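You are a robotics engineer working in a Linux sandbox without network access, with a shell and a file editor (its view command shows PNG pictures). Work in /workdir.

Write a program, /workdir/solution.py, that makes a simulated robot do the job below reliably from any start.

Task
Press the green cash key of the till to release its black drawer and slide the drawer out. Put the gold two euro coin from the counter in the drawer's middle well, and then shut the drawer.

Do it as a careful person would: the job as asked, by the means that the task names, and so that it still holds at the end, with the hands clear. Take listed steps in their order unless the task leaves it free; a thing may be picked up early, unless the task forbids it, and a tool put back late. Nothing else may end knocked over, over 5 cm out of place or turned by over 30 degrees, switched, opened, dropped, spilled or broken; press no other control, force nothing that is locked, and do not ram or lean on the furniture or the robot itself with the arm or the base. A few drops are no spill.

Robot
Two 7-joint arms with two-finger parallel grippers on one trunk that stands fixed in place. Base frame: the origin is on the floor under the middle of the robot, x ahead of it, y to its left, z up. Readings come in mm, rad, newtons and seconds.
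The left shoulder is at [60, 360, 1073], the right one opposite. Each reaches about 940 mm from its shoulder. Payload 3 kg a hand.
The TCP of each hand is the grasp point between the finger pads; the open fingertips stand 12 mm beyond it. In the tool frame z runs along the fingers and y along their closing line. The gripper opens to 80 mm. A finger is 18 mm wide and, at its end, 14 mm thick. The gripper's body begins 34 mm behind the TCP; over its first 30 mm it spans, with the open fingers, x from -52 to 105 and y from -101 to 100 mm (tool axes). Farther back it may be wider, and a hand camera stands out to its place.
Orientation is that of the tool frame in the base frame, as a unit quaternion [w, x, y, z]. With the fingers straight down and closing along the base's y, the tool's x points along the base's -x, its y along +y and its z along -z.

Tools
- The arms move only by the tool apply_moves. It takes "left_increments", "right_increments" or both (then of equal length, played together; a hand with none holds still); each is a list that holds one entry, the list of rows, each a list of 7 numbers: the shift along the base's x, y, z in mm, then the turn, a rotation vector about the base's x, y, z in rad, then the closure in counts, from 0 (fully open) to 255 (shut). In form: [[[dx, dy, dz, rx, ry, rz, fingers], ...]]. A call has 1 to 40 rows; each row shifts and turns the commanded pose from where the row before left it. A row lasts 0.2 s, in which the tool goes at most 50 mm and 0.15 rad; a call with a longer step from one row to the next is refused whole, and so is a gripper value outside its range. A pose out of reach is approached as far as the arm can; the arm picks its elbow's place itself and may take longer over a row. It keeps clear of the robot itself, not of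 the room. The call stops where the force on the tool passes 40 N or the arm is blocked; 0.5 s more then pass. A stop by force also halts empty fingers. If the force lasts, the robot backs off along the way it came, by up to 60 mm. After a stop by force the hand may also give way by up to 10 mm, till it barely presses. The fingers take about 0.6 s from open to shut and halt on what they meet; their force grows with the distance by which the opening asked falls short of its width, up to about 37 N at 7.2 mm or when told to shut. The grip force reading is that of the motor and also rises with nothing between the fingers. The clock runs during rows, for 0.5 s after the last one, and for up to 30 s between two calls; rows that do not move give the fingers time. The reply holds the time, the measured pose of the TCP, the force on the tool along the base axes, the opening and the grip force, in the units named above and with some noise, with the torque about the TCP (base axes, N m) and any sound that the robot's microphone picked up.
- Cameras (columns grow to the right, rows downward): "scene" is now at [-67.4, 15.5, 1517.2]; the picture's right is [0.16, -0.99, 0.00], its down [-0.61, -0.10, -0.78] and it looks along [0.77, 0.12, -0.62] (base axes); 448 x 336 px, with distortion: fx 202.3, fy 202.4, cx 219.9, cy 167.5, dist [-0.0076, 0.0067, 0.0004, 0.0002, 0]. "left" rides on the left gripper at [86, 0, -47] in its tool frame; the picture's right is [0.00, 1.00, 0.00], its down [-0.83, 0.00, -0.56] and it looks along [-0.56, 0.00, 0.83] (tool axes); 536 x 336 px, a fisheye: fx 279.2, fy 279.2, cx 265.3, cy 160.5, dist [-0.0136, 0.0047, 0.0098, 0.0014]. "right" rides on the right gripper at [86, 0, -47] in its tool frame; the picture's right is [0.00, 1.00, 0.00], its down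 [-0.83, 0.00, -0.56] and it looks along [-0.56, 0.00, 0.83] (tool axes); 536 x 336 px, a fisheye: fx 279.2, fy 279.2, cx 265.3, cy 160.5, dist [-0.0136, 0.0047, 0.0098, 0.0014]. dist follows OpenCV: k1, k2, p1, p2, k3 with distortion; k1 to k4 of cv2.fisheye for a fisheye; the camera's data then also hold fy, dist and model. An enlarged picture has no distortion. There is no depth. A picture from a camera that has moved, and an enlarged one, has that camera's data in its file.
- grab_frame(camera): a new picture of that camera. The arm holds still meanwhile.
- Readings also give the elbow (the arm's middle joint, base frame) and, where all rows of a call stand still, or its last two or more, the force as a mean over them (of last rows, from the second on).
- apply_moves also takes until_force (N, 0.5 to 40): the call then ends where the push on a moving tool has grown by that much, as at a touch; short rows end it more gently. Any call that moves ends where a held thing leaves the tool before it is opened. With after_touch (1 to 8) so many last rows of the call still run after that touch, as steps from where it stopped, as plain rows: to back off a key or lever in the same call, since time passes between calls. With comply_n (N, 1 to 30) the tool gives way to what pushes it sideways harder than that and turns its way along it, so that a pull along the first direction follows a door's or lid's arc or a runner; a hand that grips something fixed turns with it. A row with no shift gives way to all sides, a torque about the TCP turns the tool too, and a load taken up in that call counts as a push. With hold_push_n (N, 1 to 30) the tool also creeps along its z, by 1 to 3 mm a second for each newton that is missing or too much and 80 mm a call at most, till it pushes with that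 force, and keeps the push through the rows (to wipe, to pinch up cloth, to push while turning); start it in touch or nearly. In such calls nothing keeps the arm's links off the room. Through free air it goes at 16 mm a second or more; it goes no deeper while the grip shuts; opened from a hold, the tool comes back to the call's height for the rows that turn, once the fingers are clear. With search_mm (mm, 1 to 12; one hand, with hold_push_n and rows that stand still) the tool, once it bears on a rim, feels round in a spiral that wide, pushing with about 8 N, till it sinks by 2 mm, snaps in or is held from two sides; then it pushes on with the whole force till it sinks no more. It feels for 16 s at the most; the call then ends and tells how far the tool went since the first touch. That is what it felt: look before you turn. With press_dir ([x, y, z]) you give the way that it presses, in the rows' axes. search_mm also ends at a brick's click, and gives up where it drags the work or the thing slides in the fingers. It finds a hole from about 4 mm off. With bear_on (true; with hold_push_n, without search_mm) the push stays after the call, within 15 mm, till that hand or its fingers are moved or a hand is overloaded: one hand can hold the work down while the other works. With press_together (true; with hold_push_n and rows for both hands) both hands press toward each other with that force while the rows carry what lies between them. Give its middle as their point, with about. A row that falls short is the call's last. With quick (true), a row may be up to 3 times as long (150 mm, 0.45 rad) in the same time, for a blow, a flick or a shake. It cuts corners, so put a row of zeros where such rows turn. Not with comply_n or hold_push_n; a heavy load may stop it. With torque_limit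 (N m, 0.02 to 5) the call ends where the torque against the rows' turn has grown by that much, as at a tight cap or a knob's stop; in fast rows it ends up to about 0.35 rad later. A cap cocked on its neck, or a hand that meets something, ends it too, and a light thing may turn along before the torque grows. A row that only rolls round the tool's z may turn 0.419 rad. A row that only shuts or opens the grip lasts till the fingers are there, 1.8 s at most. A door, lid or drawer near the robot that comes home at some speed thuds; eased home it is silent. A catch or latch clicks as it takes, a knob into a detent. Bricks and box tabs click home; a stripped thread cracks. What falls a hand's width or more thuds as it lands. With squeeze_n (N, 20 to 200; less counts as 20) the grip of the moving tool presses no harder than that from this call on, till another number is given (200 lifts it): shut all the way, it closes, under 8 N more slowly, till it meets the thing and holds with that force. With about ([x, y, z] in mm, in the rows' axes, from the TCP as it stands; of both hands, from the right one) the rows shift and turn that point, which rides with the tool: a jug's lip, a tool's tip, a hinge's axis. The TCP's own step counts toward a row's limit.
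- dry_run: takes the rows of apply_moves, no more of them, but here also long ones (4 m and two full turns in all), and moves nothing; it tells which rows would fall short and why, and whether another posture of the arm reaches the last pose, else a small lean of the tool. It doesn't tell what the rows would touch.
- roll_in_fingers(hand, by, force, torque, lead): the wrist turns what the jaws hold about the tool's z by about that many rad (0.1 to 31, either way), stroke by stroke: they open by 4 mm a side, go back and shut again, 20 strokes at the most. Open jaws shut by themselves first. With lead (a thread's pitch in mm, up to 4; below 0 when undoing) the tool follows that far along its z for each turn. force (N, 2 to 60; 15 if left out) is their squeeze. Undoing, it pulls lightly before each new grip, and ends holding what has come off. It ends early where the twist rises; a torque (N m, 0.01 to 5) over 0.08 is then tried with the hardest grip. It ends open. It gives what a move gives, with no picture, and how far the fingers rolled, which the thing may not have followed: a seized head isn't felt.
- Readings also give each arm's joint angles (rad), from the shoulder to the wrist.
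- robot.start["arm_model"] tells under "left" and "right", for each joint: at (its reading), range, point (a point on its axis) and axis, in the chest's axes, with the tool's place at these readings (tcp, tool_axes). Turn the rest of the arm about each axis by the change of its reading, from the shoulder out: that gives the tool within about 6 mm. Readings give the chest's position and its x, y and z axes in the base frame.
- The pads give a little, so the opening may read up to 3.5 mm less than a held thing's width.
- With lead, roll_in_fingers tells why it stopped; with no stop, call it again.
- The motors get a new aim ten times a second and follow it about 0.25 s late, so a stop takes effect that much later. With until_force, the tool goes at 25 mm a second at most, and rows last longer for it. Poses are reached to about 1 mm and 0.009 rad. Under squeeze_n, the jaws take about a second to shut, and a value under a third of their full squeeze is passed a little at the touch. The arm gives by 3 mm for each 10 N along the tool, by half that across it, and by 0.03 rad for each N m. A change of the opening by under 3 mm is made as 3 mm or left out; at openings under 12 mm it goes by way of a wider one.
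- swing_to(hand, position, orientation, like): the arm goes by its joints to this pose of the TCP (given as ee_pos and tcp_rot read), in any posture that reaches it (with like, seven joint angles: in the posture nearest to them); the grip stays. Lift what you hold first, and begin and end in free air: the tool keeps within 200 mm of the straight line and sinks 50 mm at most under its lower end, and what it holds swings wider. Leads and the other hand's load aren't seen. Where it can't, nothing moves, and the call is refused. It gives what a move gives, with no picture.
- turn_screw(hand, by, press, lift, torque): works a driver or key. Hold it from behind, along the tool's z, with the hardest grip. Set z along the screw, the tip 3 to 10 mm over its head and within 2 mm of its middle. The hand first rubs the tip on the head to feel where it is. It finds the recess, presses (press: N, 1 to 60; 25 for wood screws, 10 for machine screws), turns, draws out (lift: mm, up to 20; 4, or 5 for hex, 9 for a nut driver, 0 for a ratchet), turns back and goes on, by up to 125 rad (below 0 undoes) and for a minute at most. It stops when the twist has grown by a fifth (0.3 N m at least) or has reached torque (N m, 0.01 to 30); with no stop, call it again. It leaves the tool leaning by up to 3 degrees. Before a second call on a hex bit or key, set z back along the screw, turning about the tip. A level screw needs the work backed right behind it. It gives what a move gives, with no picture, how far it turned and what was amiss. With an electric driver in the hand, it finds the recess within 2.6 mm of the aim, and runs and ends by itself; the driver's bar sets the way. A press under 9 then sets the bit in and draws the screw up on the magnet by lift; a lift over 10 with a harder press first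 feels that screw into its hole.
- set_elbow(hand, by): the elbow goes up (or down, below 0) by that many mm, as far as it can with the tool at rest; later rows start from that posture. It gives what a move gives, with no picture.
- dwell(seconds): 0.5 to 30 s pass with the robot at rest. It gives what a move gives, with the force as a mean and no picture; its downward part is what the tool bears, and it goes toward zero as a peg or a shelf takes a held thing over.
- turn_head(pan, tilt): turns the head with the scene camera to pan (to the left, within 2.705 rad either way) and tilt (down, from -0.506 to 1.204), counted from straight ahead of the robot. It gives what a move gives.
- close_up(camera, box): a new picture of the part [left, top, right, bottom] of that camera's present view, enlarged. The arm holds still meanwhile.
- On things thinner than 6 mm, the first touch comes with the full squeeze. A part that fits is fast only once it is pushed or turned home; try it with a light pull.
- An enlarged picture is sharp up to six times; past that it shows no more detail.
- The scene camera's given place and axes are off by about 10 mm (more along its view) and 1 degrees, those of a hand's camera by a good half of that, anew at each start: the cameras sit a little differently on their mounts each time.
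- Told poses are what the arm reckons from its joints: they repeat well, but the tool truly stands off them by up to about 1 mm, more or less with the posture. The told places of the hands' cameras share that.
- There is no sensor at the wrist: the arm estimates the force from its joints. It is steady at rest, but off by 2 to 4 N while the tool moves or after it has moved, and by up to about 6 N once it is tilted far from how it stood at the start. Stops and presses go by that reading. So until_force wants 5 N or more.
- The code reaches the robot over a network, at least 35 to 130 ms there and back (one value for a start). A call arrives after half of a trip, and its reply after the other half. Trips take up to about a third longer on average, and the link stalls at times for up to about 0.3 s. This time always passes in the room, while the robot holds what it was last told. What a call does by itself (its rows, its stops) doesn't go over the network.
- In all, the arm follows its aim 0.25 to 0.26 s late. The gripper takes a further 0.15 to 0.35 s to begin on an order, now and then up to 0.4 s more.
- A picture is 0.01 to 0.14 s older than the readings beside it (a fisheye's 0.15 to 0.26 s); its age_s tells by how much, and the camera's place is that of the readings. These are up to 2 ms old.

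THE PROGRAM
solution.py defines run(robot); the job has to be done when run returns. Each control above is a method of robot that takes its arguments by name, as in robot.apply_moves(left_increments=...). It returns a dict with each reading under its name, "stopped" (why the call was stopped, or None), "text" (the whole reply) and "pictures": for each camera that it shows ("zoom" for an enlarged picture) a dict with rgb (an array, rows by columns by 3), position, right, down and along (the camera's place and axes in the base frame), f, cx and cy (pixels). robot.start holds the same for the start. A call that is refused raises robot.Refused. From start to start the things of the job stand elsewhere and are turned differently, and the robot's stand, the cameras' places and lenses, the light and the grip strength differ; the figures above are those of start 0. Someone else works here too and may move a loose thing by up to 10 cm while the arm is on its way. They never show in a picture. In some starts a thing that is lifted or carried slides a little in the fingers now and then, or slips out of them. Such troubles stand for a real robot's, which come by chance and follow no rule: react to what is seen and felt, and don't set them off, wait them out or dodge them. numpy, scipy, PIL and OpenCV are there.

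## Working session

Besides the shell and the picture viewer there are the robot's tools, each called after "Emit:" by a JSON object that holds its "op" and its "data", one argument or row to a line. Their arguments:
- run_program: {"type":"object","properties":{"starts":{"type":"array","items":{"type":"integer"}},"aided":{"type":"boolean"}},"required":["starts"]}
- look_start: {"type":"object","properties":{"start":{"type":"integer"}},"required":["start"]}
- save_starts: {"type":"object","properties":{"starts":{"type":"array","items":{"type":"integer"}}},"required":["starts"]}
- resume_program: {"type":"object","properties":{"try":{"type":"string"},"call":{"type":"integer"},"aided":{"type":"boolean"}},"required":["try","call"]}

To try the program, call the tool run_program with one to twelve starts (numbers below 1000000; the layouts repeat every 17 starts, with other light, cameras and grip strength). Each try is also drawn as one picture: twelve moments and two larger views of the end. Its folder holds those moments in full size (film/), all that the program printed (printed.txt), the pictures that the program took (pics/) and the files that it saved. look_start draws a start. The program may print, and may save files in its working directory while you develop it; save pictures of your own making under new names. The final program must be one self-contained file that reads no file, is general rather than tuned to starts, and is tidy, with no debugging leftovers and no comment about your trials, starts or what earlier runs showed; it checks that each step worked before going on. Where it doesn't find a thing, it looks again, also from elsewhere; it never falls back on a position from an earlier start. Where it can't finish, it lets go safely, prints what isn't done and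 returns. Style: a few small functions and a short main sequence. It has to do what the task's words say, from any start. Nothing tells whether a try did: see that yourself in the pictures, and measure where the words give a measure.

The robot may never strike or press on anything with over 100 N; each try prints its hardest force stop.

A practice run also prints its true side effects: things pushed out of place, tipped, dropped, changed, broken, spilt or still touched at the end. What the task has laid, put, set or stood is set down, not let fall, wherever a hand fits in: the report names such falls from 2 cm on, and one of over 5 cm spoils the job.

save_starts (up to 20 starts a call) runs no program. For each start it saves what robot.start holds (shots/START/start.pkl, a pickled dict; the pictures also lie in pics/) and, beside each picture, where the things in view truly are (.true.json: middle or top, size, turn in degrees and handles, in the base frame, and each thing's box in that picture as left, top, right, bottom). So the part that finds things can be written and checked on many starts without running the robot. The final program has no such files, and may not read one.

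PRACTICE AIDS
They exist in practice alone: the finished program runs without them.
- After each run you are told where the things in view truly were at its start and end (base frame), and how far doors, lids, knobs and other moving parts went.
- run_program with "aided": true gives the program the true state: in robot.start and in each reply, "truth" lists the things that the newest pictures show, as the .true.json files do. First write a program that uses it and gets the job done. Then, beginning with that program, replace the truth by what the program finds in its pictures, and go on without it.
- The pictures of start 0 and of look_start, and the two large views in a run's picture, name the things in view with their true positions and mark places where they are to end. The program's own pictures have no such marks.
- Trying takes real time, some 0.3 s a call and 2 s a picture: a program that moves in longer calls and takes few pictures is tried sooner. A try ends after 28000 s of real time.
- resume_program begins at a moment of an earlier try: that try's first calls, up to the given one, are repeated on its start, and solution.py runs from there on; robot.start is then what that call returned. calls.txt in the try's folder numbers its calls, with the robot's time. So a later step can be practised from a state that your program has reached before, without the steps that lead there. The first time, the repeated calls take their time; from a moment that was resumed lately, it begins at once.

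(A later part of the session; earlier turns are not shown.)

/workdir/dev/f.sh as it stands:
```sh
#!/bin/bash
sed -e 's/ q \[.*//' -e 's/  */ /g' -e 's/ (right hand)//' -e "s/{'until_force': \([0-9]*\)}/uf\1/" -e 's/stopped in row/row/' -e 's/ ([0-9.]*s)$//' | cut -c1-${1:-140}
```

Emit:
{"op": "run_program", "data": {
  "starts": [6029,6014,5011]
}}

```text
start 6029: the program ran to its end; ended at 145 s after 93 calls; force stops 0; side effects: none; picture: runs/053_start6029/film.png
truly, at the start (base frame, mm): cash key middle [917.0, -17.0, 994.0], slid to -0.0 (shut 0.0, open 4.0); cash drawer middle [927.0, 101.0, 884.0], slid to 0.0 (shut 0.0, open 220.0); two euro coin middle [390.0, 25.0, 851.0], turned -84.0 degrees; screw cap middle [577.0, 497.0, 1010.0], turned -84.0 degrees; drum tap middle [922.0, 416.0, 1160.0], turned to 0.0 degrees (shut 0.0, open 90.0); card reader five key middle [539.0, 276.0, 881.0], slid to -0.0 (shut 0.0, open 2.0); screw cap middle [588.0, 589.0, 1010.0], turned -84.0 degrees; card reader middle [579.0, 286.0, 876.0], turned -76.0 degrees; card reader enter key middle [512.0, 252.0, 875.0], slid to -0.0 (shut 0.0, open 2.0); card reader cancel key middle [504.0, 284.0, 875.0], slid to -0.0 (shut 0.0, open 2.0); empty refill bottle middle [577.0, 497.0, 932.0], turned -84.0 degrees; till power switch middle [911.0, 190.0, 992.0], turned to -8.0 degrees (shut 8.0, open -8.0)
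truly, at the end (base frame, mm): cash key middle [917.0, -17.0, 994.0], slid to -0.0 (shut 0.0, open 4.0); cash drawer middle [927.0, 101.0, 884.0], slid to -0.0 (shut 0.0, open 220.0); two euro coin middle [887.0, 97.0, 865.0], turned -83.0 degrees; double zero key middle [909.0, 63.0, 994.0], slid to -0.0 (shut 0.0, open 4.0); zero key middle [905.0, 98.0, 994.0], slid to -0.0 (shut 0.0, open 4.0); two key middle [948.0, 67.0, 994.0], slid to -0.0 (shut 0.0, open 4.0); one key middle [945.0, 103.0, 994.0], slid to -0.0 (shut 0.0, open 4.0); three key middle [952.0, 31.0, 994.0], slid to -0.0 (shut 0.0, open 4.0); till power switch middle [911.0, 190.0, 992.0], turned to -8.0 degrees (shut 8.0, open -8.0); card key middle [957.0, -13.0, 994.0], slid to -0.0 (shut 0.0, open 4.0); five key middle [988.0, 71.0, 994.0], slid to -0.0 (shut 0.0, open 4.0); four key middle [984.0, 107.0, 994.0], slid to -0.0 (shut 0.0, open 4.0); six key middle [992.0, 35.0, 994.0], slid to -0.0 (shut 0.0, open 4.0); plus key middle [996.0, -9.0, 994.0], slid to -0.0 (shut 0.0, open 4.0); eight key middle [1028.0, 75.0, 994.0], slid to -0.0 (shut 0.0, open 4.0); seven key middle [1024.0, 111.0, 994.0], slid to -0.0 (shut 0.0, open 4.0)
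truly, parts that move: cash key slides from 0 (shut) to 4 (open) mm: -0 at the start, -0 to 3.7 on the way, -0 at the end; cash drawer slides from 0 (shut) to 220 (open) mm: 0 at the start, 0 to 214.7 on the way, -0 at the end; drum tap turns from 0 (shut) to 90 (open) degrees: 0 at the start, 0 to 0 on the way, 0 at the end; card reader five key slides from 0 (shut) to 2 (open) mm: -0 at the start, -0 to -0 on the way, -0 at the end; card reader enter key slides from 0 (shut) to 2 (open) mm: -0 at the start, -0 to -0 on the way, -0 at the end; card reader cancel key slides from 0 (shut) to 2 (open) mm: -0 at the start, -0 to -0 on the way, -0 at the end; till power switch turns from 8 (shut) to -8 (open) degrees: -8 at the start, -8 to -8 on the way, -8 at the end; double zero key slides from 0 (shut) to 4 (open) mm: -0 at the start, -0 to -0 on the way, -0 at the end
Done: the coin lies in the middle well and the drawer is shut.

start 6014: the program ran to its end; ended at 152 s after 93 calls; force stops 0; side effects: none; picture: runs/053_start6014/film.png
truly, at the start (base frame, mm): cash key middle [825.0, -115.0, 994.0], slid to -0.0 (shut 0.0, open 4.0); cash drawer middle [855.0, -1.0, 884.0], slid to 0.0 (shut 0.0, open 220.0); two euro coin middle [313.0, 17.0, 851.0], turned -94.0 degrees; screw cap middle [579.0, 450.0, 1010.0], turned -94.0 degrees; drum tap middle [905.0, 311.0, 1160.0], turned to 0.0 degrees (shut 0.0, open 90.0); card reader five key middle [503.0, 239.0, 881.0], slid to -0.0 (shut 0.0, open 2.0); card reader middle [544.0, 242.0, 876.0], turned -86.0 degrees; card reader enter key middle [472.0, 220.0, 875.0], slid to -0.0 (shut 0.0, open 2.0); card reader cancel key middle [469.0, 253.0, 875.0], slid to -0.0 (shut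 0.0, open 2.0); screw cap middle [605.0, 538.0, 1010.0], turned -94.0 degrees; till power switch middle [854.0, 90.0, 992.0], turned to -8.0 degrees (shut 8.0, open -8.0); empty refill bottle middle [579.0, 450.0, 932.0], turned -94.0 degrees
truly, at the end (base frame, mm): cash key middle [825.0, -115.0, 994.0], slid to -0.0 (shut 0.0, open 4.0); cash drawer middle [855.0, -1.0, 884.0], slid to -0.0 (shut 0.0, open 220.0); two euro coin middle [815.0, 3.0, 865.0], turned -88.0 degrees; double zero key middle [830.0, -35.0, 994.0], slid to -0.0 (shut 0.0, open 4.0); zero key middle [833.0, 1.0, 994.0], slid to -0.0 (shut 0.0, open 4.0); two key middle [870.0, -38.0, 994.0], slid to -0.0 (shut 0.0, open 4.0); one key middle [873.0, -2.0, 994.0], slid to -0.0 (shut 0.0, open 4.0); three key middle [868.0, -74.0, 994.0], slid to -0.0 (shut 0.0, open 4.0); till power switch middle [854.0, 90.0, 992.0], turned to -8.0 degrees (shut 8.0, open -8.0); card key middle [864.0, -118.0, 994.0], slid to -0.0 (shut 0.0, open 4.0); five key middle [910.0, -41.0, 994.0], slid to -0.0 (shut 0.0, open 4.0); four key middle [912.0, -5.0, 994.0], slid to -0.0 (shut 0.0, open 4.0); six key middle [907.0, -76.0, 994.0], slid to -0.0 (shut 0.0, open 4.0); plus key middle [904.0, -120.0, 994.0], slid to -0.0 (shut 0.0, open 4.0); screw cap middle [579.0, 450.0, 1010.0], turned -94.0 degrees; eight key middle [950.0, -43.0, 994.0], slid to -0.0 (shut 0.0, open 4.0)
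truly, parts that move: cash key slides from 0 (shut) to 4 (open) mm: -0 at the start, -0 to 3.8 on the way, -0 at the end; cash drawer slides from 0 (shut) to 220 (open) mm: 0 at the start, 0 to 215.2 on the way, -0 at the end; drum tap turns from 0 (shut) to 90 (open) degrees: 0 at the start, 0 to 0 on the way, 0 at the end; card reader five key slides from 0 (shut) to 2 (open) mm: -0 at the start, -0 to -0 on the way, -0 at the end; card reader enter key slides from 0 (shut) to 2 (open) mm: -0 at the start, -0 to -0 on the way, -0 at the end; card reader cancel key slides from 0 (shut) to 2 (open) mm: -0 at the start, -0 to -0 on the way, -0 at the end; till power switch turns from 8 (shut) to -8 (open) degrees: -8 at the start, -8 to -8 on the way, -8 at the end; card key slides from 0 (shut) to 4 (open) mm: -0 at the start, -0 to -0 on the way, -0 at the end
Done: the coin lies in the middle well and the drawer is shut.

start 5011: the program ran to its end; ended at 144 s after 93 calls; force stops 0; side effects: none; picture: runs/053_start5011/film.png
truly, at the start (base frame, mm): cash key middle [825.0, -115.0, 994.0], slid to -0.0 (shut 0.0, open 4.0); cash drawer middle [855.0, -1.0, 884.0], slid to 0.0 (shut 0.0, open 220.0); two euro coin middle [313.0, 17.0, 851.0], turned -94.0 degrees; drum tap middle [905.0, 311.0, 1160.0], turned to 0.0 degrees (shut 0.0, open 90.0); screw cap middle [579.0, 450.0, 1010.0], turned -94.0 degrees; till power switch middle [854.0, 90.0, 992.0], turned to -8.0 degrees (shut 8.0, open -8.0); screw cap middle [605.0, 538.0, 1010.0], turned -94.0 degrees; card reader middle [544.0, 242.0, 876.0], turned -86.0 degrees; card reader five key middle [503.0, 239.0, 881.0], slid to -0.0 (shut 0.0, open 2.0); zero key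 middle [833.0, 1.0, 994.0], slid to -0.0 (shut 0.0, open 4.0); empty refill bottle middle [579.0, 450.0, 932.0], turned -94.0 degrees; card reader enter key middle [472.0, 220.0, 875.0], slid to -0.0 (shut 0.0, open 2.0); card reader cancel key middle [469.0, 253.0, 875.0], slid to -0.0 (shut 0.0, open 2.0); double zero key middle [830.0, -35.0, 994.0], slid to -0.0 (shut 0.0, open 4.0); one key middle [873.0, -2.0, 994.0], slid to -0.0 (shut 0.0, open 4.0); card key middle [864.0, -118.0, 994.0], slid to -0.0 (shut 0.0, open 4.0)
truly, at the end (base frame, mm): cash key middle [825.0, -115.0, 994.0], slid to -0.0 (shut 0.0, open 4.0); cash drawer middle [855.0, -1.0, 884.0], slid to -0.0 (shut 0.0, open 220.0); two euro coin middle [812.0, 4.0, 865.0], turned -82.0 degrees; double zero key middle [830.0, -35.0, 994.0], slid to -0.0 (shut 0.0, open 4.0); zero key middle [833.0, 1.0, 994.0], slid to -0.0 (shut 0.0, open 4.0); two key middle [870.0, -38.0, 994.0], slid to -0.0 (shut 0.0, open 4.0); one key middle [873.0, -2.0, 994.0], slid to -0.0 (shut 0.0, open 4.0); three key middle [868.0, -74.0, 994.0], slid to -0.0 (shut 0.0, open 4.0); till power switch middle [854.0, 90.0, 992.0], turned to -8.0 degrees (shut 8.0, open -8.0); card key middle [864.0, -118.0, 994.0], slid to -0.0 (shut 0.0, open 4.0); five key middle [910.0, -41.0, 994.0], slid to -0.0 (shut 0.0, open 4.0); four key middle [912.0, -5.0, 994.0], slid to -0.0 (shut 0.0, open 4.0); six key middle [907.0, -77.0, 994.0], slid to -0.0 (shut 0.0, open 4.0); plus key middle [904.0, -120.0, 994.0], slid to -0.0 (shut 0.0, open 4.0); screw cap middle [579.0, 450.0, 1010.0], turned -94.0 degrees; eight key middle [950.0, -43.0, 994.0], slid to -0.0 (shut 0.0, open 4.0)
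truly, parts that move: cash key slides from 0 (shut) to 4 (open) mm: -0 at the start, -0 to 3.7 on the way, -0 at the end; cash drawer slides from 0 (shut) to 220 (open) mm: 0 at the start, 0 to 212.6 on the way, -0 at the end; drum tap turns from 0 (shut) to 90 (open) degrees: 0 at the start, 0 to 0 on the way, 0 at the end; till power switch turns from 8 (shut) to -8 (open) degrees: -8 at the start, -8 to -8 on the way, -8 at the end; card reader five key slides from 0 (shut) to 2 (open) mm: -0 at the start, -0 to -0 on the way, -0 at the end; zero key slides from 0 (shut) to 4 (open) mm: -0 at the start, -0 to -0 on the way, -0 at the end; card reader enter key slides from 0 (shut) to 2 (open) mm: -0 at the start, -0 to -0 on the way, -0 at the end; card reader cancel key slides from 0 (shut) to 2 (open) mm: -0 at the start, -0 to -0 on the way, -0 at the end
Done: the coin lies in the middle well and the drawer is shut.
```

```bash
cd /workdir && for s in 6029 6014 5011; do grep -A3 '> ease_home' runs/053_start$s/log.txt | dev/f.sh 130; done; cp main.py solution.py; md5sum solution.py; grep -n -E "open\(|pickle|_log|import os" solution.py
```

```text
> ease_home
 134.0 r n=39 [-20.7 -79.5 70.8] w 0.0 F [0.9, -0.9, 2.8] uf10 click G 17.2 M [0. 0.1 0.2]
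 139.2 r n=39 [-12.1 -80.6 71.3] w 0.0 F [-0.2, -0.7, 3.9] uf10 row 24: touch G 17.2 M [-0. -0. 0.]
 140.2 r n=2 [-47.3 -80.2 71.2] w 0.0 F [1.8, -1.7, 3.1] G 17.1 M [0.1 0.3 0.3]
> ease_home
 140.0 r n=39 [-19. -77.9 70. ] w 0.0 F [-3.8, 1.4, -3.2] uf10 click G 22.2 M [-0. -0.5 -0.2]
 144.6 r n=39 [-12.5 -77. 70.6] w 0.0 F [-3.8, 0.1, -2.4] uf10 row 19: touch G 22.3 M [ 0.1 -0.2 0.1]
 145.6 r n=2 [-46.8 -77.4 70.7] w 0.0 F [-1.4, 1.0, -1.8] G 22.9 M [ 0. -0.2 -0.1]
> ease_home
 133.0 r n=38 [-21.2 -77.8 69.8] w 0.0 F [0.7, 0.9, 0.1] uf10 click G 19.2 M [ 0. -0. -0.1]
 137.6 r n=38 [-15. -77.8 69.7] w 0.0 F [-0.1, -1.5, 0.2] uf10 row 20: touch G 19.2 M [ 0. 0. -0.]
 138.8 r n=2 [-50.2 -77.4 69.4] w 0.0 F [1.2, 1.1, -1.1] G 19.8 M [-0.1 0.1 -0.2]
8b3a27cc7f2fe905da995de1199f0338  solution.py
60:    def wide_open(self):
```

Emit:
{"op": "run_program", "data": {
  "starts": [6037,6038,6039,6040,6041,6042,6043,6044,6045,6046,6047,6048]
}}

```text
start 6037: the program ran to its end; ended at 169 s after 114 calls; force stops 0; side effects: none; picture: runs/054_start6037/film.png
truly, at the start (base frame, mm): cash key middle [839.0, -62.0, 994.0], slid to -0.0 (shut 0.0, open 4.0); cash drawer middle [862.0, 54.0, 884.0], slid to 0.0 (shut 0.0, open 220.0); two euro coin middle [320.0, 43.0, 851.0], turned -91.0 degrees; screw cap middle [563.0, 489.0, 1010.0], turned -91.0 degrees; drum tap middle [896.0, 368.0, 1160.0], turned to 0.0 degrees (shut 0.0, open 90.0); screw cap middle [584.0, 578.0, 1010.0], turned -91.0 degrees; card reader five key middle [498.0, 274.0, 881.0], slid to -0.0 (shut 0.0, open 2.0); empty refill bottle middle [563.0, 489.0, 932.0], turned -91.0 degrees; card reader middle [539.0, 279.0, 876.0], turned -83.0 degrees; card reader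 cancel key middle [464.0, 286.0, 875.0], slid to -0.0 (shut 0.0, open 2.0); card reader enter key middle [468.0, 254.0, 875.0], slid to -0.0 (shut 0.0, open 2.0); till power switch middle [857.0, 144.0, 992.0], turned to -8.0 degrees (shut 8.0, open -8.0); empty refill bottle middle [584.0, 578.0, 932.0], turned -91.0 degrees; desk bell middle [339.0, 292.0, 881.0], turned -91.0 degrees
truly, at the end (base frame, mm): cash key middle [839.0, -62.0, 994.0], slid to -0.0 (shut 0.0, open 4.0); cash drawer middle [862.0, 54.0, 884.0], slid to -0.0 (shut 0.0, open 220.0); two euro coin middle [823.0, 54.0, 865.0], turned -90.0 degrees; double zero key middle [840.0, 18.0, 994.0], slid to -0.0 (shut 0.0, open 4.0); zero key middle [840.0, 54.0, 994.0], slid to -0.0 (shut 0.0, open 4.0); two key middle [880.0, 18.0, 994.0], slid to -0.0 (shut 0.0, open 4.0); one key middle [880.0, 54.0, 994.0], slid to -0.0 (shut 0.0, open 4.0); three key middle [879.0, -18.0, 994.0], slid to -0.0 (shut 0.0, open 4.0); till power switch middle [857.0, 144.0, 992.0], turned to -8.0 degrees (shut 8.0, open -8.0); card key middle [879.0, -62.0, 994.0], slid to -0.0 (shut 0.0, open 4.0); five key middle [920.0, 17.0, 994.0], slid to -0.0 (shut 0.0, open 4.0); four key middle [920.0, 53.0, 994.0], slid to -0.0 (shut 0.0, open 4.0); six key middle [919.0, -19.0, 994.0], slid to -0.0 (shut 0.0, open 4.0); plus key middle [919.0, -63.0, 994.0], slid to -0.0 (shut 0.0, open 4.0); screw cap middle [563.0, 489.0, 1010.0], turned -91.0 degrees; eight key middle [960.0, 16.0, 994.0], slid to -0.0 (shut 0.0, open 4.0)
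truly, parts that move: cash key slides from 0 (shut) to 4 (open) mm: -0 at the start, -0 to 3.7 on the way, -0 at the end; cash drawer slides from 0 (shut) to 220 (open) mm: 0 at the start, 0 to 213.1 on the way, -0 at the end; drum tap turns from 0 (shut) to 90 (open) degrees: 0 at the start, 0 to 0 on the way, 0 at the end; card reader five key slides from 0 (shut) to 2 (open) mm: -0 at the start, -0 to -0 on the way, -0 at the end; card reader cancel key slides from 0 (shut) to 2 (open) mm: -0 at the start, -0 to -0 on the way, -0 at the end; card reader enter key slides from 0 (shut) to 2 (open) mm: -0 at the start, -0 to -0 on the way, -0 at the end; till power switch turns from 8 (shut) to -8 (open) degrees: -8 at the start, -8 to -8 on the way, -8 at the end; double zero key slides from 0 (shut) to 4 (open) mm: -0 at the start, -0 to -0 on the way, -0 at the end
Looking again: the coin is no longer where it was seen.
Done: the coin lies in the middle well and the drawer is shut.

start 6038: the program ran to its end; ended at 149 s after 93 calls; force stops 0; side effects: none; picture: runs/054_start6038/film.png
truly, at the start (base frame, mm): cash key middle [894.0, -65.0, 994.0], slid to -0.0 (shut 0.0, open 4.0); cash drawer middle [911.0, 52.0, 884.0], slid to 0.0 (shut 0.0, open 220.0); two euro coin middle [370.0, 5.0, 851.0], turned -87.0 degrees; screw cap middle [583.0, 466.0, 1010.0], turned -87.0 degrees; card reader five key middle [533.0, 248.0, 881.0], slid to -0.0 (shut 0.0, open 2.0); card reader enter key middle [504.0, 226.0, 875.0], slid to -0.0 (shut 0.0, open 2.0); card reader cancel key middle [498.0, 258.0, 875.0], slid to -0.0 (shut 0.0, open 2.0); card reader middle [573.0, 256.0, 876.0], turned -79.0 degrees
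truly, at the end (base frame, mm): cash key middle [894.0, -65.0, 994.0], slid to -0.0 (shut 0.0, open 4.0); cash drawer middle [911.0, 52.0, 884.0], slid to -0.0 (shut 0.0, open 220.0); two euro coin middle [874.0, 49.0, 865.0], turned -89.0 degrees; double zero key middle [891.0, 15.0, 994.0], slid to -0.0 (shut 0.0, open 4.0); zero key middle [889.0, 51.0, 994.0], slid to -0.0 (shut 0.0, open 4.0); two key middle [931.0, 17.0, 994.0], slid to -0.0 (shut 0.0, open 4.0); one key middle [929.0, 53.0, 994.0], slid to -0.0 (shut 0.0, open 4.0); three key middle [932.0, -19.0, 994.0], slid to -0.0 (shut 0.0, open 4.0); till power switch middle [900.0, 141.0, 992.0], turned to -8.0 degrees (shut 8.0, open -8.0); card key middle [934.0, -63.0, 994.0], slid to -0.0 (shut 0.0, open 4.0); five key middle [971.0, 19.0, 994.0], slid to -0.0 (shut 0.0, open 4.0); four key middle [969.0, 55.0, 994.0], slid to -0.0 (shut 0.0, open 4.0); six key middle [972.0, -17.0, 994.0], slid to -0.0 (shut 0.0, open 4.0); plus key middle [974.0, -61.0, 994.0], slid to -0.0 (shut 0.0, open 4.0); eight key middle [1010.0, 21.0, 994.0], slid to -0.0 (shut 0.0, open 4.0); seven key middle [1009.0, 57.0, 994.0], slid to -0.0 (shut 0.0, open 4.0)
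truly, parts that move: cash key slides from 0 (shut) to 4 (open) mm: -0 at the start, -0 to 3.8 on the way, -0 at the end; cash drawer slides from 0 (shut) to 220 (open) mm: 0 at the start, 0 to 214.9 on the way, -0 at the end; card reader five key slides from 0 (shut) to 2 (open) mm: -0 at the start, -0 to -0 on the way, -0 at the end; card reader enter key slides from 0 (shut) to 2 (open) mm: -0 at the start, -0 to -0 on the way, -0 at the end; card reader cancel key slides from 0 (shut) to 2 (open) mm: -0 at the start, -0 to -0 on the way, -0 at the end; card key slides from 0 (shut) to 4 (open) mm: -0 at the start, -0 to -0 on the way, -0 at the end; double zero key slides from 0 (shut) to 4 (open) mm: -0 at the start, -0 to -0 on the way, -0 at the end; three key slides from 0 (shut) to 4 (open) mm: -0 at the start, -0 to -0 on the way, -0 at the end
Done: the coin lies in the middle well and the drawer is shut.

start 6039: the program ran to its end; ended at 144 s after 93 calls; force stops 0; side effects: none; picture: runs/054_start6039/film.png
truly, at the start (base frame, mm): cash key middle [928.0, -101.0, 994.0], slid to -0.0 (shut 0.0, open 4.0); cash drawer middle [959.0, 12.0, 884.0], slid to 0.0 (shut 0.0, open 220.0); two euro coin middle [417.0, 35.0, 851.0], turned -95.0 degrees; screw cap middle [687.0, 465.0, 1010.0], turned -95.0 degrees; card reader five key middle [609.0, 255.0, 881.0], slid to -0.0 (shut 0.0, open 2.0); card reader enter key middle [578.0, 237.0, 875.0], slid to -0.0 (shut 0.0, open 2.0); card reader cancel key middle [576.0, 270.0, 875.0], slid to -0.0 (shut 0.0, open 2.0)
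truly, at the end (base frame, mm): cash key middle [928.0, -101.0, 994.0], slid to -0.0 (shut 0.0, open 4.0); cash drawer middle [959.0, 12.0, 884.0], slid to -0.0 (shut 0.0, open 220.0); two euro coin middle [923.0, 16.0, 865.0], turned -94.0 degrees; double zero key middle [934.0, -22.0, 994.0], slid to -0.0 (shut 0.0, open 4.0); zero key middle [937.0, 14.0, 994.0], slid to -0.0 (shut 0.0, open 4.0); two key middle [974.0, -25.0, 994.0], slid to -0.0 (shut 0.0, open 4.0); one key middle [977.0, 11.0, 994.0], slid to -0.0 (shut 0.0, open 4.0); three key middle [971.0, -61.0, 994.0], slid to -0.0 (shut 0.0, open 4.0); till power switch middle [960.0, 103.0, 992.0], turned to -8.0 degrees (shut 8.0, open -8.0); card key middle [968.0, -105.0, 994.0], slid to -0.0 (shut 0.0, open 4.0); five key middle [1014.0, -28.0, 994.0], slid to -0.0 (shut 0.0, open 4.0); four key middle [1017.0, 8.0, 994.0], slid to -0.0 (shut 0.0, open 4.0); six key middle [1011.0, -64.0, 994.0], slid to -0.0 (shut 0.0, open 4.0); plus key middle [1008.0, -108.0, 994.0], slid to -0.0 (shut 0.0, open 4.0); eight key middle [1054.0, -31.0, 994.0], slid to -0.0 (shut 0.0, open 4.0); seven key middle [1057.0, 5.0, 994.0], slid to -0.0 (shut 0.0, open 4.0)
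truly, parts that move: cash key slides from 0 (shut) to 4 (open) mm: -0 at the start, -0 to 3.8 on the way, -0 at the end; cash drawer slides from 0 (shut) to 220 (open) mm: 0 at the start, 0 to 214.1 on the way, -0 at the end; card reader five key slides from 0 (shut) to 2 (open) mm: -0 at the start, -0 to -0 on the way, -0 at the end; card reader enter key slides from 0 (shut) to 2 (open) mm: -0 at the start, -0 to -0 on the way, -0 at the end; card reader cancel key slides from 0 (shut) to 2 (open) mm: -0 at the start, -0 to -0 on the way, -0 at the end; double zero key slides from 0 (shut) to 4 (open) mm: -0 at the start, -0 to -0 on the way, -0 at the end; card key slides from 0 (shut) to 4 (open) mm: -0 at the start, -0 to -0 on the way, -0 at the end; three key slides from 0 (shut) to 4 (open) mm: -0 at the start, -0 to -0 on the way, -0 at the end
Done: the coin lies in the middle well and the drawer is shut.

start 6040: the program ran to its end; ended at 147 s after 93 calls; force stops 0; side effects: none; picture: runs/054_start6040/film.png
truly, at the start (base frame, mm): cash key middle [861.0, -15.0, 994.0], slid to -0.0 (shut 0.0, open 4.0); cash drawer middle [893.0, 99.0, 884.0], slid to 0.0 (shut 0.0, open 220.0); two euro coin middle [351.0, 126.0, 851.0], turned -95.0 degrees; card reader enter key middle [514.0, 326.0, 875.0], slid to -0.0 (shut 0.0, open 2.0); card reader five key middle [545.0, 344.0, 881.0], slid to -0.0 (shut 0.0, open 2.0); card reader cancel key middle [512.0, 359.0, 875.0], slid to -0.0 (shut 0.0, open 2.0); screw cap middle [624.0, 554.0, 1010.0], turned -95.0 degrees; desk bell middle [388.0, 374.0, 881.0], turned -95.0 degrees; card key middle [901.0, -18.0, 994.0], slid to -0.0 (shut 0.0, open 4.0); bank card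 middle [435.0, 219.0, 850.0], turned -83.0 degrees; card reader middle [586.0, 346.0, 876.0], turned -87.0 degrees; double zero key middle [868.0, 65.0, 994.0], slid to -0.0 (shut 0.0, open 4.0); three key middle [905.0, 25.0, 994.0], slid to -0.0 (shut 0.0, open 4.0); plus key middle [941.0, -22.0, 994.0], slid to -0.0 (shut 0.0, open 4.0)
truly, at the end (base frame, mm): cash key middle [861.0, -15.0, 994.0], slid to -0.0 (shut 0.0, open 4.0); cash drawer middle [893.0, 99.0, 884.0], slid to -0.0 (shut 0.0, open 220.0); two euro coin middle [856.0, 103.0, 865.0], turned -96.0 degrees; double zero key middle [868.0, 65.0, 994.0], slid to -0.0 (shut 0.0, open 4.0); zero key middle [871.0, 101.0, 994.0], slid to -0.0 (shut 0.0, open 4.0); two key middle [908.0, 61.0, 994.0], slid to -0.0 (shut 0.0, open 4.0); one key middle [911.0, 97.0, 994.0], slid to -0.0 (shut 0.0, open 4.0); three key middle [905.0, 25.0, 994.0], slid to -0.0 (shut 0.0, open 4.0); till power switch middle [894.0, 189.0, 992.0], turned to -8.0 degrees (shut 8.0, open -8.0); card key middle [901.0, -18.0, 994.0], slid to -0.0 (shut 0.0, open 4.0); five key middle [948.0, 58.0, 994.0], slid to -0.0 (shut 0.0, open 4.0); four key middle [951.0, 94.0, 994.0], slid to -0.0 (shut 0.0, open 4.0); six key middle [944.0, 22.0, 994.0], slid to -0.0 (shut 0.0, open 4.0); plus key middle [941.0, -22.0, 994.0], slid to -0.0 (shut 0.0, open 4.0); eight key middle [987.0, 54.0, 994.0], slid to -0.0 (shut 0.0, open 4.0); seven key middle [990.0, 90.0, 994.0], slid to -0.0 (shut 0.0, open 4.0)
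truly, parts that move: cash key slides from 0 (shut) to 4 (open) mm: -0 at the start, -0 to 3.8 on the way, -0 at the end; cash drawer slides from 0 (shut) to 220 (open) mm: 0 at the start, 0 to 215.5 on the way, -0 at the end; card reader enter key slides from 0 (shut) to 2 (open) mm: -0 at the start, -0 to -0 on the way, -0 at the end; card reader five key slides from 0 (shut) to 2 (open) mm: -0 at the start, -0 to -0 on the way, -0 at the end; card reader cancel key slides from 0 (shut) to 2 (open) mm: -0 at the start, -0 to -0 on the way, -0 at the end; card key slides from 0 (shut) to 4 (open) mm: -0 at the start, -0 to -0 on the way, -0 at the end; double zero key slides from 0 (shut) to 4 (open) mm: -0 at the start, -0 to -0 on the way, -0 at the end; three key slides from 0 (shut) to 4 (open) mm: -0 at the start, -0 to -0 on the way, -0 at the end
Done: the coin lies in the middle well and the drawer is shut.

start 6041: the program ran to its end; ended at 257 s after 171 calls; force stops 0; side effects: none; picture: runs/054_start6041/film.png
truly, at the start (base frame, mm): cash key middle [824.0, -101.0, 994.0], slid to -0.0 (shut 0.0, open 4.0); cash drawer middle [854.0, 13.0, 884.0], slid to 0.0 (shut 0.0, open 220.0); two euro coin middle [312.0, 31.0, 851.0], turned -94.0 degrees; screw cap middle [578.0, 463.0, 1010.0], turned -94.0 degrees; drum tap middle [904.0, 324.0, 1160.0], turned to 0.0 degrees (shut 0.0, open 90.0); screw cap middle [604.0, 552.0, 1010.0], turned -94.0 degrees; card reader five key middle [502.0, 253.0, 881.0], slid to -0.0 (shut 0.0, open 2.0); card reader middle [543.0, 255.0, 876.0], turned -86.0 degrees; card reader cancel key middle [469.0, 267.0, 875.0], slid to -0.0 (shut 0.0, open 2.0); card reader enter key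 middle [471.0, 234.0, 875.0], slid to -0.0 (shut 0.0, open 2.0); empty refill bottle middle [578.0, 463.0, 932.0], turned -94.0 degrees; till power switch middle [853.0, 103.0, 992.0], turned to -8.0 degrees (shut 8.0, open -8.0); desk bell middle [344.0, 279.0, 881.0], turned -94.0 degrees
truly, at the end (base frame, mm): cash key middle [824.0, -101.0, 994.0], slid to -0.0 (shut 0.0, open 4.0); cash drawer middle [854.0, 13.0, 884.0], slid to -0.0 (shut 0.0, open 220.0); two euro coin middle [818.0, 15.0, 865.0], turned -97.0 degrees; double zero key middle [829.0, -22.0, 994.0], slid to -0.0 (shut 0.0, open 4.0); zero key middle [832.0, 14.0, 994.0], slid to -0.0 (shut 0.0, open 4.0); two key middle [869.0, -25.0, 994.0], slid to -0.0 (shut 0.0, open 4.0); one key middle [872.0, 11.0, 994.0], slid to -0.0 (shut 0.0, open 4.0); three key middle [867.0, -60.0, 994.0], slid to -0.0 (shut 0.0, open 4.0); till power switch middle [853.0, 103.0, 992.0], turned to -8.0 degrees (shut 8.0, open -8.0); card key middle [863.0, -104.0, 994.0], slid to -0.0 (shut 0.0, open 4.0); five key middle [909.0, -27.0, 994.0], slid to -0.0 (shut 0.0, open 4.0); four key middle [912.0, 9.0, 994.0], slid to -0.0 (shut 0.0, open 4.0); six key middle [906.0, -63.0, 994.0], slid to -0.0 (shut 0.0, open 4.0); plus key middle [903.0, -107.0, 994.0], slid to -0.0 (shut 0.0, open 4.0); screw cap middle [578.0, 463.0, 1010.0], turned -94.0 degrees; eight key middle [949.0, -30.0, 994.0], slid to -0.0 (shut 0.0, open 4.0)
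truly, parts that move: cash key slides from 0 (shut) to 4 (open) mm: -0 at the start, -0 to 3.7 on the way, -0 at the end; cash drawer slides from 0 (shut) to 220 (open) mm: 0 at the start, 0 to 217.3 on the way, -0 at the end; drum tap turns from 0 (shut) to 90 (open) degrees: 0 at the start, 0 to 0 on the way, 0 at the end; card reader five key slides from 0 (shut) to 2 (open) mm: -0 at the start, -0 to -0 on the way, -0 at the end; card reader cancel key slides from 0 (shut) to 2 (open) mm: -0 at the start, -0 to -0 on the way, -0 at the end; card reader enter key slides from 0 (shut) to 2 (open) mm: -0 at the start, -0 to -0 on the way, -0 at the end; till power switch turns from 8 (shut) to -8 (open) degrees: -8 at the start, -8 to -8 on the way, -8 at the end; card key slides from 0 (shut) to 4 (open) mm: -0 at the start, -0 to -0 on the way, -0 at the end
Looking again: the coin slipped out of the fingers.
Done: the coin lies in the middle well and the drawer is shut.

start 6042: the program ran to its end; ended at 142 s after 93 calls; force stops 0; side effects: none; picture: runs/054_start6042/film.png
truly, at the start (base frame, mm): cash key middle [884.0, 9.0, 994.0], slid to -0.0 (shut 0.0, open 4.0); cash drawer middle [892.0, 126.0, 884.0], slid to 0.0 (shut 0.0, open 220.0); two euro coin middle [356.0, 41.0, 851.0], turned -83.0 degrees; drum tap middle [881.0, 442.0, 1160.0], turned to 0.0 degrees (shut 0.0, open 90.0); screw cap middle [535.0, 516.0, 1010.0], turned -83.0 degrees; screw cap middle [544.0, 608.0, 1010.0], turned -83.0 degrees
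truly, at the end (base frame, mm): cash key middle [884.0, 9.0, 994.0], slid to -0.0 (shut 0.0, open 4.0); cash drawer middle [892.0, 126.0, 884.0], slid to -0.0 (shut 0.0, open 220.0); two euro coin middle [854.0, 121.0, 865.0], turned -93.0 degrees; double zero key middle [874.0, 88.0, 994.0], slid to -0.0 (shut 0.0, open 4.0); zero key middle [870.0, 124.0, 994.0], slid to -0.0 (shut 0.0, open 4.0); two key middle [914.0, 93.0, 994.0], slid to -0.0 (shut 0.0, open 4.0); one key middle [910.0, 129.0, 994.0], slid to -0.0 (shut 0.0, open 4.0); three key middle [918.0, 57.0, 994.0], slid to -0.0 (shut 0.0, open 4.0); till power switch middle [874.0, 215.0, 992.0], turned to -8.0 degrees (shut 8.0, open -8.0); card key middle [924.0, 14.0, 994.0], slid to -0.0 (shut 0.0, open 4.0); five key middle [954.0, 98.0, 994.0], slid to -0.0 (shut 0.0, open 4.0); four key middle [949.0, 134.0, 994.0], slid to -0.0 (shut 0.0, open 4.0); six key middle [958.0, 62.0, 994.0], slid to -0.0 (shut 0.0, open 4.0); plus key middle [963.0, 18.0, 994.0], slid to -0.0 (shut 0.0, open 4.0); screw cap middle [535.0, 516.0, 1010.0], turned -83.0 degrees; eight key middle [993.0, 103.0, 994.0], slid to -0.0 (shut 0.0, open 4.0)
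truly, parts that move: cash key slides from 0 (shut) to 4 (open) mm: -0 at the start, -0 to 3.8 on the way, -0 at the end; cash drawer slides from 0 (shut) to 220 (open) mm: 0 at the start, 0 to 215 on the way, -0 at the end; drum tap turns from 0 (shut) to 90 (open) degrees: 0 at the start, 0 to 0 on the way, 0 at the end; double zero key slides from 0 (shut) to 4 (open) mm: -0 at the start, -0 to -0 on the way, -0 at the end; card key slides from 0 (shut) to 4 (open) mm: -0 at the start, -0 to -0 on the way, -0 at the end; three key slides from 0 (shut) to 4 (open) mm: -0 at the start, -0 to -0 on the way, -0 at the end; zero key slides from 0 (shut) to 4 (open) mm: -0 at the start, -0 to -0 on the way, -0 at the end; two key slides from 0 (shut) to 4 (open) mm: -0 at the start, -0 to -0 on the way, -0 at the end
Done: the coin lies in the middle well and the drawer is shut.

start 6043: the program ran to its end; ended at 176 s after 114 calls; force stops 1, the hardest at 40 N; side effects: none; picture: runs/054_start6043/film.png
truly, at the start (base frame, mm): cash key middle [908.0, -195.0, 994.0], slid to -0.0 (shut 0.0, open 4.0); cash drawer middle [944.0, -82.0, 884.0], slid to 0.0 (shut 0.0, open 220.0); two euro coin middle [403.0, -39.0, 851.0], turned -97.0 degrees
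truly, at the end (base frame, mm): cash key middle [908.0, -195.0, 994.0], slid to -0.0 (shut 0.0, open 4.0); cash drawer middle [944.0, -82.0, 884.0], slid to -0.0 (shut 0.0, open 220.0); two euro coin middle [907.0, -76.0, 865.0], turned -95.0 degrees; double zero key middle [918.0, -115.0, 994.0], slid to -0.0 (shut 0.0, open 4.0); zero key middle [922.0, -80.0, 994.0], slid to -0.0 (shut 0.0, open 4.0); two key middle [957.0, -120.0, 994.0], slid to -0.0 (shut 0.0, open 4.0); one key middle [961.0, -84.0, 994.0], slid to -0.0 (shut 0.0, open 4.0); three key middle [953.0, -156.0, 994.0], slid to -0.0 (shut 0.0, open 4.0); till power switch middle [947.0, 8.0, 992.0], turned to -8.0 degrees (shut 8.0, open -8.0); card key middle [948.0, -199.0, 994.0], slid to -0.0 (shut 0.0, open 4.0); five key middle [997.0, -125.0, 994.0], slid to -0.0 (shut 0.0, open 4.0); four key middle [1001.0, -89.0, 994.0], slid to -0.0 (shut 0.0, open 4.0); six key middle [993.0, -160.0, 994.0], slid to -0.0 (shut 0.0, open 4.0); plus key middle [988.0, -204.0, 994.0], slid to -0.0 (shut 0.0, open 4.0); eight key middle [1037.0, -129.0, 994.0], slid to -0.0 (shut 0.0, open 4.0); seven key middle [1041.0, -94.0, 994.0], slid to -0.0 (shut 0.0, open 4.0)
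truly, parts that move: cash key slides from 0 (shut) to 4 (open) mm: -0 at the start, -0 to 3.8 on the way, -0 at the end; cash drawer slides from 0 (shut) to 220 (open) mm: 0 at the start, 0 to 214.4 on the way, -0 at the end; double zero key slides from 0 (shut) to 4 (open) mm: -0 at the start, -0 to -0 on the way, -0 at the end; card key slides from 0 (shut) to 4 (open) mm: -0 at the start, -0 to -0 on the way, -0 at the end; three key slides from 0 (shut) to 4 (open) mm: -0 at the start, -0 to -0 on the way, -0 at the end; zero key slides from 0 (shut) to 4 (open) mm: -0 at the start, -0 to -0 on the way, -0 at the end; two key slides from 0 (shut) to 4 (open) mm: -0 at the start, -0 to -0 on the way, -0 at the end; plus key slides from 0 (shut) to 4 (open) mm: -0 at the start, -0 to -0 on the way, -0 at the end
Looking again: the coin is no longer where it was seen.
Done: the coin lies in the middle well and the drawer is shut.

start 6044: the program ran to its end; ended at 150 s after 93 calls; force stops 0; side effects: none; picture: runs/054_start6044/film.png
truly, at the start (base frame, mm): cash key middle [851.0, 115.0, 994.0], slid to -0.0 (shut 0.0, open 4.0); cash drawer middle [862.0, 232.0, 884.0], slid to 0.0 (shut 0.0, open 220.0); two euro coin middle [324.0, 160.0, 851.0], turned -84.0 degrees; screw cap middle [514.0, 631.0, 1010.0], turned -84.0 degrees
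truly, at the end (base frame, mm): cash key middle [851.0, 115.0, 994.0], slid to -0.0 (shut 0.0, open 4.0); cash drawer middle [862.0, 232.0, 884.0], slid to -0.0 (shut 0.0, open 220.0); two euro coin middle [830.0, 232.0, 865.0], turned -85.0 degrees; double zero key middle [843.0, 194.0, 994.0], slid to -0.0 (shut 0.0, open 4.0); zero key middle [840.0, 230.0, 994.0], slid to -0.0 (shut 0.0, open 4.0); two key middle [883.0, 198.0, 994.0], slid to -0.0 (shut 0.0, open 4.0); one key middle [880.0, 234.0, 994.0], slid to -0.0 (shut 0.0, open 4.0); three key middle [887.0, 162.0, 994.0], slid to -0.0 (shut 0.0, open 4.0); till power switch middle [846.0, 321.0, 992.0], turned to -8.0 degrees (shut 8.0, open -8.0); card key middle [891.0, 119.0, 994.0], slid to -0.0 (shut 0.0, open 4.0); five key middle [923.0, 202.0, 994.0], slid to -0.0 (shut 0.0, open 4.0); four key middle [919.0, 238.0, 994.0], slid to -0.0 (shut 0.0, open 4.0); six key middle [926.0, 166.0, 994.0], slid to -0.0 (shut 0.0, open 4.0); plus key middle [931.0, 122.0, 994.0], slid to -0.0 (shut 0.0, open 4.0); eight key middle [963.0, 206.0, 994.0], slid to -0.0 (shut 0.0, open 4.0); seven key middle [959.0, 242.0, 994.0], slid to -0.0 (shut 0.0, open 4.0)
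truly, parts that move: cash key slides from 0 (shut) to 4 (open) mm: -0 at the start, -0 to 3.9 on the way, -0 at the end; cash drawer slides from 0 (shut) to 220 (open) mm: 0 at the start, 0 to 213.4 on the way, -0 at the end; card key slides from 0 (shut) to 4 (open) mm: -0 at the start, -0 to -0 on the way, -0 at the end; double zero key slides from 0 (shut) to 4 (open) mm: -0 at the start, -0 to -0 on the way, -0 at the end; three key slides from 0 (shut) to 4 (open) mm: -0 at the start, -0 to -0 on the way, -0 at the end; zero key slides from 0 (shut) to 4 (open) mm: -0 at the start, -0 to -0 on the way, -0 at the end; two key slides from 0 (shut) to 4 (open) mm: -0 at the start, -0 to -0 on the way, -0 at the end; plus key slides from 0 (shut) to 4 (open) mm: -0 at the start, -0 to -0 on the way, -0 at the end
Done: the coin lies in the middle well and the drawer is shut.

start 6045: the program ran to its end; ended at 154 s after 93 calls; force stops 0; side effects: none; picture: runs/054_start6045/film.png
truly, at the start (base frame, mm): cash key middle [897.0, -187.0, 994.0], slid to -0.0 (shut 0.0, open 4.0); cash drawer middle [932.0, -74.0, 884.0], slid to 0.0 (shut 0.0, open 220.0); two euro coin middle [391.0, -36.0, 851.0], turned -96.0 degrees; screw cap middle [672.0, 387.0, 1010.0], turned -96.0 degrees; dip dish middle [480.0, -96.0, 865.0], turned -96.0 degrees
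truly, at the end (base frame, mm): cash key middle [897.0, -187.0, 994.0], slid to -0.0 (shut 0.0, open 4.0); cash drawer middle [932.0, -74.0, 884.0], slid to -0.0 (shut 0.0, open 220.0); two euro coin middle [896.0, -70.0, 865.0], turned -94.0 degrees; double zero key middle [906.0, -107.0, 994.0], slid to -0.0 (shut 0.0, open 4.0); zero key middle [910.0, -71.0, 994.0], slid to -0.0 (shut 0.0, open 4.0); two key middle [946.0, -111.0, 994.0], slid to -0.0 (shut 0.0, open 4.0); one key middle [950.0, -76.0, 994.0], slid to -0.0 (shut 0.0, open 4.0); three key middle [942.0, -147.0, 994.0], slid to -0.0 (shut 0.0, open 4.0); till power switch middle [935.0, 16.0, 992.0], turned to -8.0 degrees (shut 8.0, open -8.0); card key middle [937.0, -191.0, 994.0], slid to -0.0 (shut 0.0, open 4.0); five key middle [986.0, -116.0, 994.0], slid to -0.0 (shut 0.0, open 4.0); four key middle [989.0, -80.0, 994.0], slid to -0.0 (shut 0.0, open 4.0); six key middle [982.0, -151.0, 994.0], slid to -0.0 (shut 0.0, open 4.0); plus key middle [977.0, -195.0, 994.0], slid to -0.0 (shut 0.0, open 4.0); eight key middle [1025.0, -120.0, 994.0], slid to -0.0 (shut 0.0, open 4.0); seven key middle [1029.0, -84.0, 994.0], slid to -0.0 (shut 0.0, open 4.0)
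truly, parts that move: cash key slides from 0 (shut) to 4 (open) mm: -0 at the start, -0 to 3.7 on the way, -0 at the end; cash drawer slides from 0 (shut) to 220 (open) mm: 0 at the start, 0 to 214.4 on the way, -0 at the end; double zero key slides from 0 (shut) to 4 (open) mm: -0 at the start, -0 to -0 on the way, -0 at the end; card key slides from 0 (shut) to 4 (open) mm: -0 at the start, -0 to -0 on the way, -0 at the end; three key slides from 0 (shut) to 4 (open) mm: -0 at the start, -0 to -0 on the way, -0 at the end; zero key slides from 0 (shut) to 4 (open) mm: -0 at the start, -0 to -0 on the way, -0 at the end; two key slides from 0 (shut) to 4 (open) mm: -0 at the start, -0 to -0 on the way, -0 at the end; plus key slides from 0 (shut) to 4 (open) mm: -0 at the start, -0 to -0 on the way, -0 at the end
Done: the coin lies in the middle well and the drawer is shut.

start 6046: the program ran to its end; ended at 145 s after 93 calls; force stops 0; side effects: none; picture: runs/054_start6046/film.png
truly, at the start (base frame, mm): cash key middle [917.0, -17.0, 994.0], slid to -0.0 (shut 0.0, open 4.0); cash drawer middle [927.0, 101.0, 884.0], slid to 0.0 (shut 0.0, open 220.0); two euro coin middle [390.0, 25.0, 851.0], turned -84.0 degrees; screw cap middle [577.0, 497.0, 1010.0], turned -84.0 degrees
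truly, at the end (base frame, mm): cash key middle [917.0, -17.0, 994.0], slid to -0.0 (shut 0.0, open 4.0); cash drawer middle [927.0, 101.0, 884.0], slid to -0.0 (shut 0.0, open 220.0); two euro coin middle [888.0, 98.0, 865.0], turned -84.0 degrees; double zero key middle [909.0, 63.0, 994.0], slid to -0.0 (shut 0.0, open 4.0); zero key middle [905.0, 98.0, 994.0], slid to -0.0 (shut 0.0, open 4.0); two key middle [948.0, 67.0, 994.0], slid to -0.0 (shut 0.0, open 4.0); one key middle [945.0, 103.0, 994.0], slid to -0.0 (shut 0.0, open 4.0); three key middle [952.0, 31.0, 994.0], slid to -0.0 (shut 0.0, open 4.0); till power switch middle [911.0, 190.0, 992.0], turned to -8.0 degrees (shut 8.0, open -8.0); card key middle [957.0, -13.0, 994.0], slid to -0.0 (shut 0.0, open 4.0); five key middle [988.0, 71.0, 994.0], slid to -0.0 (shut 0.0, open 4.0); four key middle [984.0, 107.0, 994.0], slid to -0.0 (shut 0.0, open 4.0); six key middle [992.0, 35.0, 994.0], slid to -0.0 (shut 0.0, open 4.0); plus key middle [996.0, -9.0, 994.0], slid to -0.0 (shut 0.0, open 4.0); eight key middle [1028.0, 75.0, 994.0], slid to -0.0 (shut 0.0, open 4.0); seven key middle [1024.0, 111.0, 994.0], slid to -0.0 (shut 0.0, open 4.0)
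truly, parts that move: cash key slides from 0 (shut) to 4 (open) mm: -0 at the start, -0 to 3.7 on the way, -0 at the end; cash drawer slides from 0 (shut) to 220 (open) mm: 0 at the start, 0 to 213.2 on the way, -0 at the end; card key slides from 0 (shut) to 4 (open) mm: -0 at the start, -0 to -0 on the way, -0 at the end; double zero key slides from 0 (shut) to 4 (open) mm: -0 at the start, -0 to -0 on the way, -0 at the end; three key slides from 0 (shut) to 4 (open) mm: -0 at the start, -0 to -0 on the way, -0 at the end; zero key slides from 0 (shut) to 4 (open) mm: -0 at the start, -0 to -0 on the way, -0 at the end; two key slides from 0 (shut) to 4 (open) mm: -0 at the start, -0 to -0 on the way, -0 at the end; plus key slides from 0 (shut) to 4 (open) mm: -0 at the start, -0 to -0 on the way, -0 at the end
Done: the coin lies in the middle well and the drawer is shut.

start 6047: the program ran to its end; ended at 148 s after 93 calls; force stops 0; side effects: none; picture: runs/054_start6047/film.png
truly, at the start (base frame, mm): cash key middle [847.0, -47.0, 994.0], slid to -0.0 (shut 0.0, open 4.0); cash drawer middle [868.0, 69.0, 884.0], slid to 0.0 (shut 0.0, open 220.0); two euro coin middle [326.0, 45.0, 851.0], turned -90.0 degrees; screw cap middle [558.0, 497.0, 1010.0], turned -90.0 degrees
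truly, at the end (base frame, mm): cash key middle [847.0, -47.0, 994.0], slid to -0.0 (shut 0.0, open 4.0); cash drawer middle [868.0, 69.0, 884.0], slid to -0.0 (shut 0.0, open 220.0); two euro coin middle [833.0, 71.0, 865.0], turned -91.0 degrees; double zero key middle [846.0, 33.0, 994.0], slid to -0.0 (shut 0.0, open 4.0); zero key middle [846.0, 69.0, 994.0], slid to -0.0 (shut 0.0, open 4.0); two key middle [886.0, 33.0, 994.0], slid to -0.0 (shut 0.0, open 4.0); one key middle [886.0, 69.0, 994.0], slid to -0.0 (shut 0.0, open 4.0); three key middle [887.0, -3.0, 994.0], slid to -0.0 (shut 0.0, open 4.0); till power switch middle [861.0, 159.0, 992.0], turned to -8.0 degrees (shut 8.0, open -8.0); card key middle [887.0, -47.0, 994.0], slid to -0.0 (shut 0.0, open 4.0); five key middle [926.0, 33.0, 994.0], slid to -0.0 (shut 0.0, open 4.0); four key middle [926.0, 69.0, 994.0], slid to -0.0 (shut 0.0, open 4.0); six key middle [927.0, -3.0, 994.0], slid to -0.0 (shut 0.0, open 4.0); plus key middle [927.0, -47.0, 994.0], slid to -0.0 (shut 0.0, open 4.0); screw cap middle [558.0, 497.0, 1010.0], turned -90.0 degrees; eight key middle [966.0, 34.0, 994.0], slid to -0.0 (shut 0.0, open 4.0)
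truly, parts that move: cash key slides from 0 (shut) to 4 (open) mm: -0 at the start, -0 to 3.7 on the way, -0 at the end; cash drawer slides from 0 (shut) to 220 (open) mm: 0 at the start, 0 to 214.8 on the way, -0 at the end; double zero key slides from 0 (shut) to 4 (open) mm: -0 at the start, -0 to -0 on the way, -0 at the end; card key slides from 0 (shut) to 4 (open) mm: -0 at the start, -0 to -0 on the way, -0 at the end; three key slides from 0 (shut) to 4 (open) mm: -0 at the start, -0 to -0 on the way, -0 at the end; zero key slides from 0 (shut) to 4 (open) mm: -0 at the start, -0 to -0 on the way, -0 at the end; two key slides from 0 (shut) to 4 (open) mm: -0 at the start, -0 to -0 on the way, -0 at the end; plus key slides from 0 (shut) to 4 (open) mm: -0 at the start, -0 to -0 on the way, -0 at the end
Done: the coin lies in the middle well and the drawer is shut.

start 6048: the program ran to its end; ended at 145 s after 93 calls; force stops 0; side effects: none; picture: runs/054_start6048/film.png
truly, at the start (base frame, mm): cash key middle [825.0, -115.0, 994.0], slid to -0.0 (shut 0.0, open 4.0); cash drawer middle [855.0, -1.0, 884.0], slid to 0.0 (shut 0.0, open 220.0); two euro coin middle [313.0, 17.0, 851.0], turned -94.0 degrees; card key middle [864.0, -118.0, 994.0], slid to -0.0 (shut 0.0, open 4.0); card reader five key middle [503.0, 239.0, 881.0], slid to -0.0 (shut 0.0, open 2.0); card reader enter key middle [472.0, 220.0, 875.0], slid to -0.0 (shut 0.0, open 2.0); screw cap middle [579.0, 450.0, 1010.0], turned -94.0 degrees; card reader cancel key middle [469.0, 253.0, 875.0], slid to -0.0 (shut 0.0, open 2.0)
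truly, at the end (base frame, mm): cash key middle [825.0, -115.0, 994.0], slid to -0.0 (shut 0.0, open 4.0); cash drawer middle [855.0, -1.0, 884.0], slid to -0.0 (shut 0.0, open 220.0); two euro coin middle [815.0, 4.0, 865.0], turned -95.0 degrees; double zero key middle [830.0, -35.0, 994.0], slid to -0.0 (shut 0.0, open 4.0); zero key middle [833.0, 1.0, 994.0], slid to -0.0 (shut 0.0, open 4.0); two key middle [870.0, -38.0, 994.0], slid to -0.0 (shut 0.0, open 4.0); one key middle [873.0, -2.0, 994.0], slid to -0.0 (shut 0.0, open 4.0); three key middle [868.0, -74.0, 994.0], slid to -0.0 (shut 0.0, open 4.0); till power switch middle [854.0, 90.0, 992.0], turned to -8.0 degrees (shut 8.0, open -8.0); card key middle [864.0, -118.0, 994.0], slid to -0.0 (shut 0.0, open 4.0); five key middle [910.0, -41.0, 994.0], slid to -0.0 (shut 0.0, open 4.0); four key middle [912.0, -5.0, 994.0], slid to -0.0 (shut 0.0, open 4.0); six key middle [907.0, -77.0, 994.0], slid to -0.0 (shut 0.0, open 4.0); plus key middle [904.0, -120.0, 994.0], slid to -0.0 (shut 0.0, open 4.0); screw cap middle [579.0, 450.0, 1010.0], turned -94.0 degrees; eight key middle [950.0, -43.0, 994.0], slid to -0.0 (shut 0.0, open 4.0)
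truly, parts that move: cash key slides from 0 (shut) to 4 (open) mm: -0 at the start, -0 to 3.7 on the way, -0 at the end; cash drawer slides from 0 (shut) to 220 (open) mm: 0 at the start, 0 to 214.8 on the way, -0 at the end; card key slides from 0 (shut) to 4 (open) mm: -0 at the start, -0 to -0 on the way, -0 at the end; card reader five key slides from 0 (shut) to 2 (open) mm: -0 at the start, -0 to -0 on the way, -0 at the end; card reader enter key slides from 0 (shut) to 2 (open) mm: -0 at the start, -0 to -0 on the way, -0 at the end; card reader cancel key slides from 0 (shut) to 2 (open) mm: -0 at the start, -0 to -0 on the way, -0 at the end; double zero key slides from 0 (shut) to 4 (open) mm: -0 at the start, -0 to -0 on the way, -0 at the end; three key slides from 0 (shut) to 4 (open) mm: -0 at the start, -0 to -0 on the way, -0 at the end
Done: the coin lies in the middle well and the drawer is shut.
```

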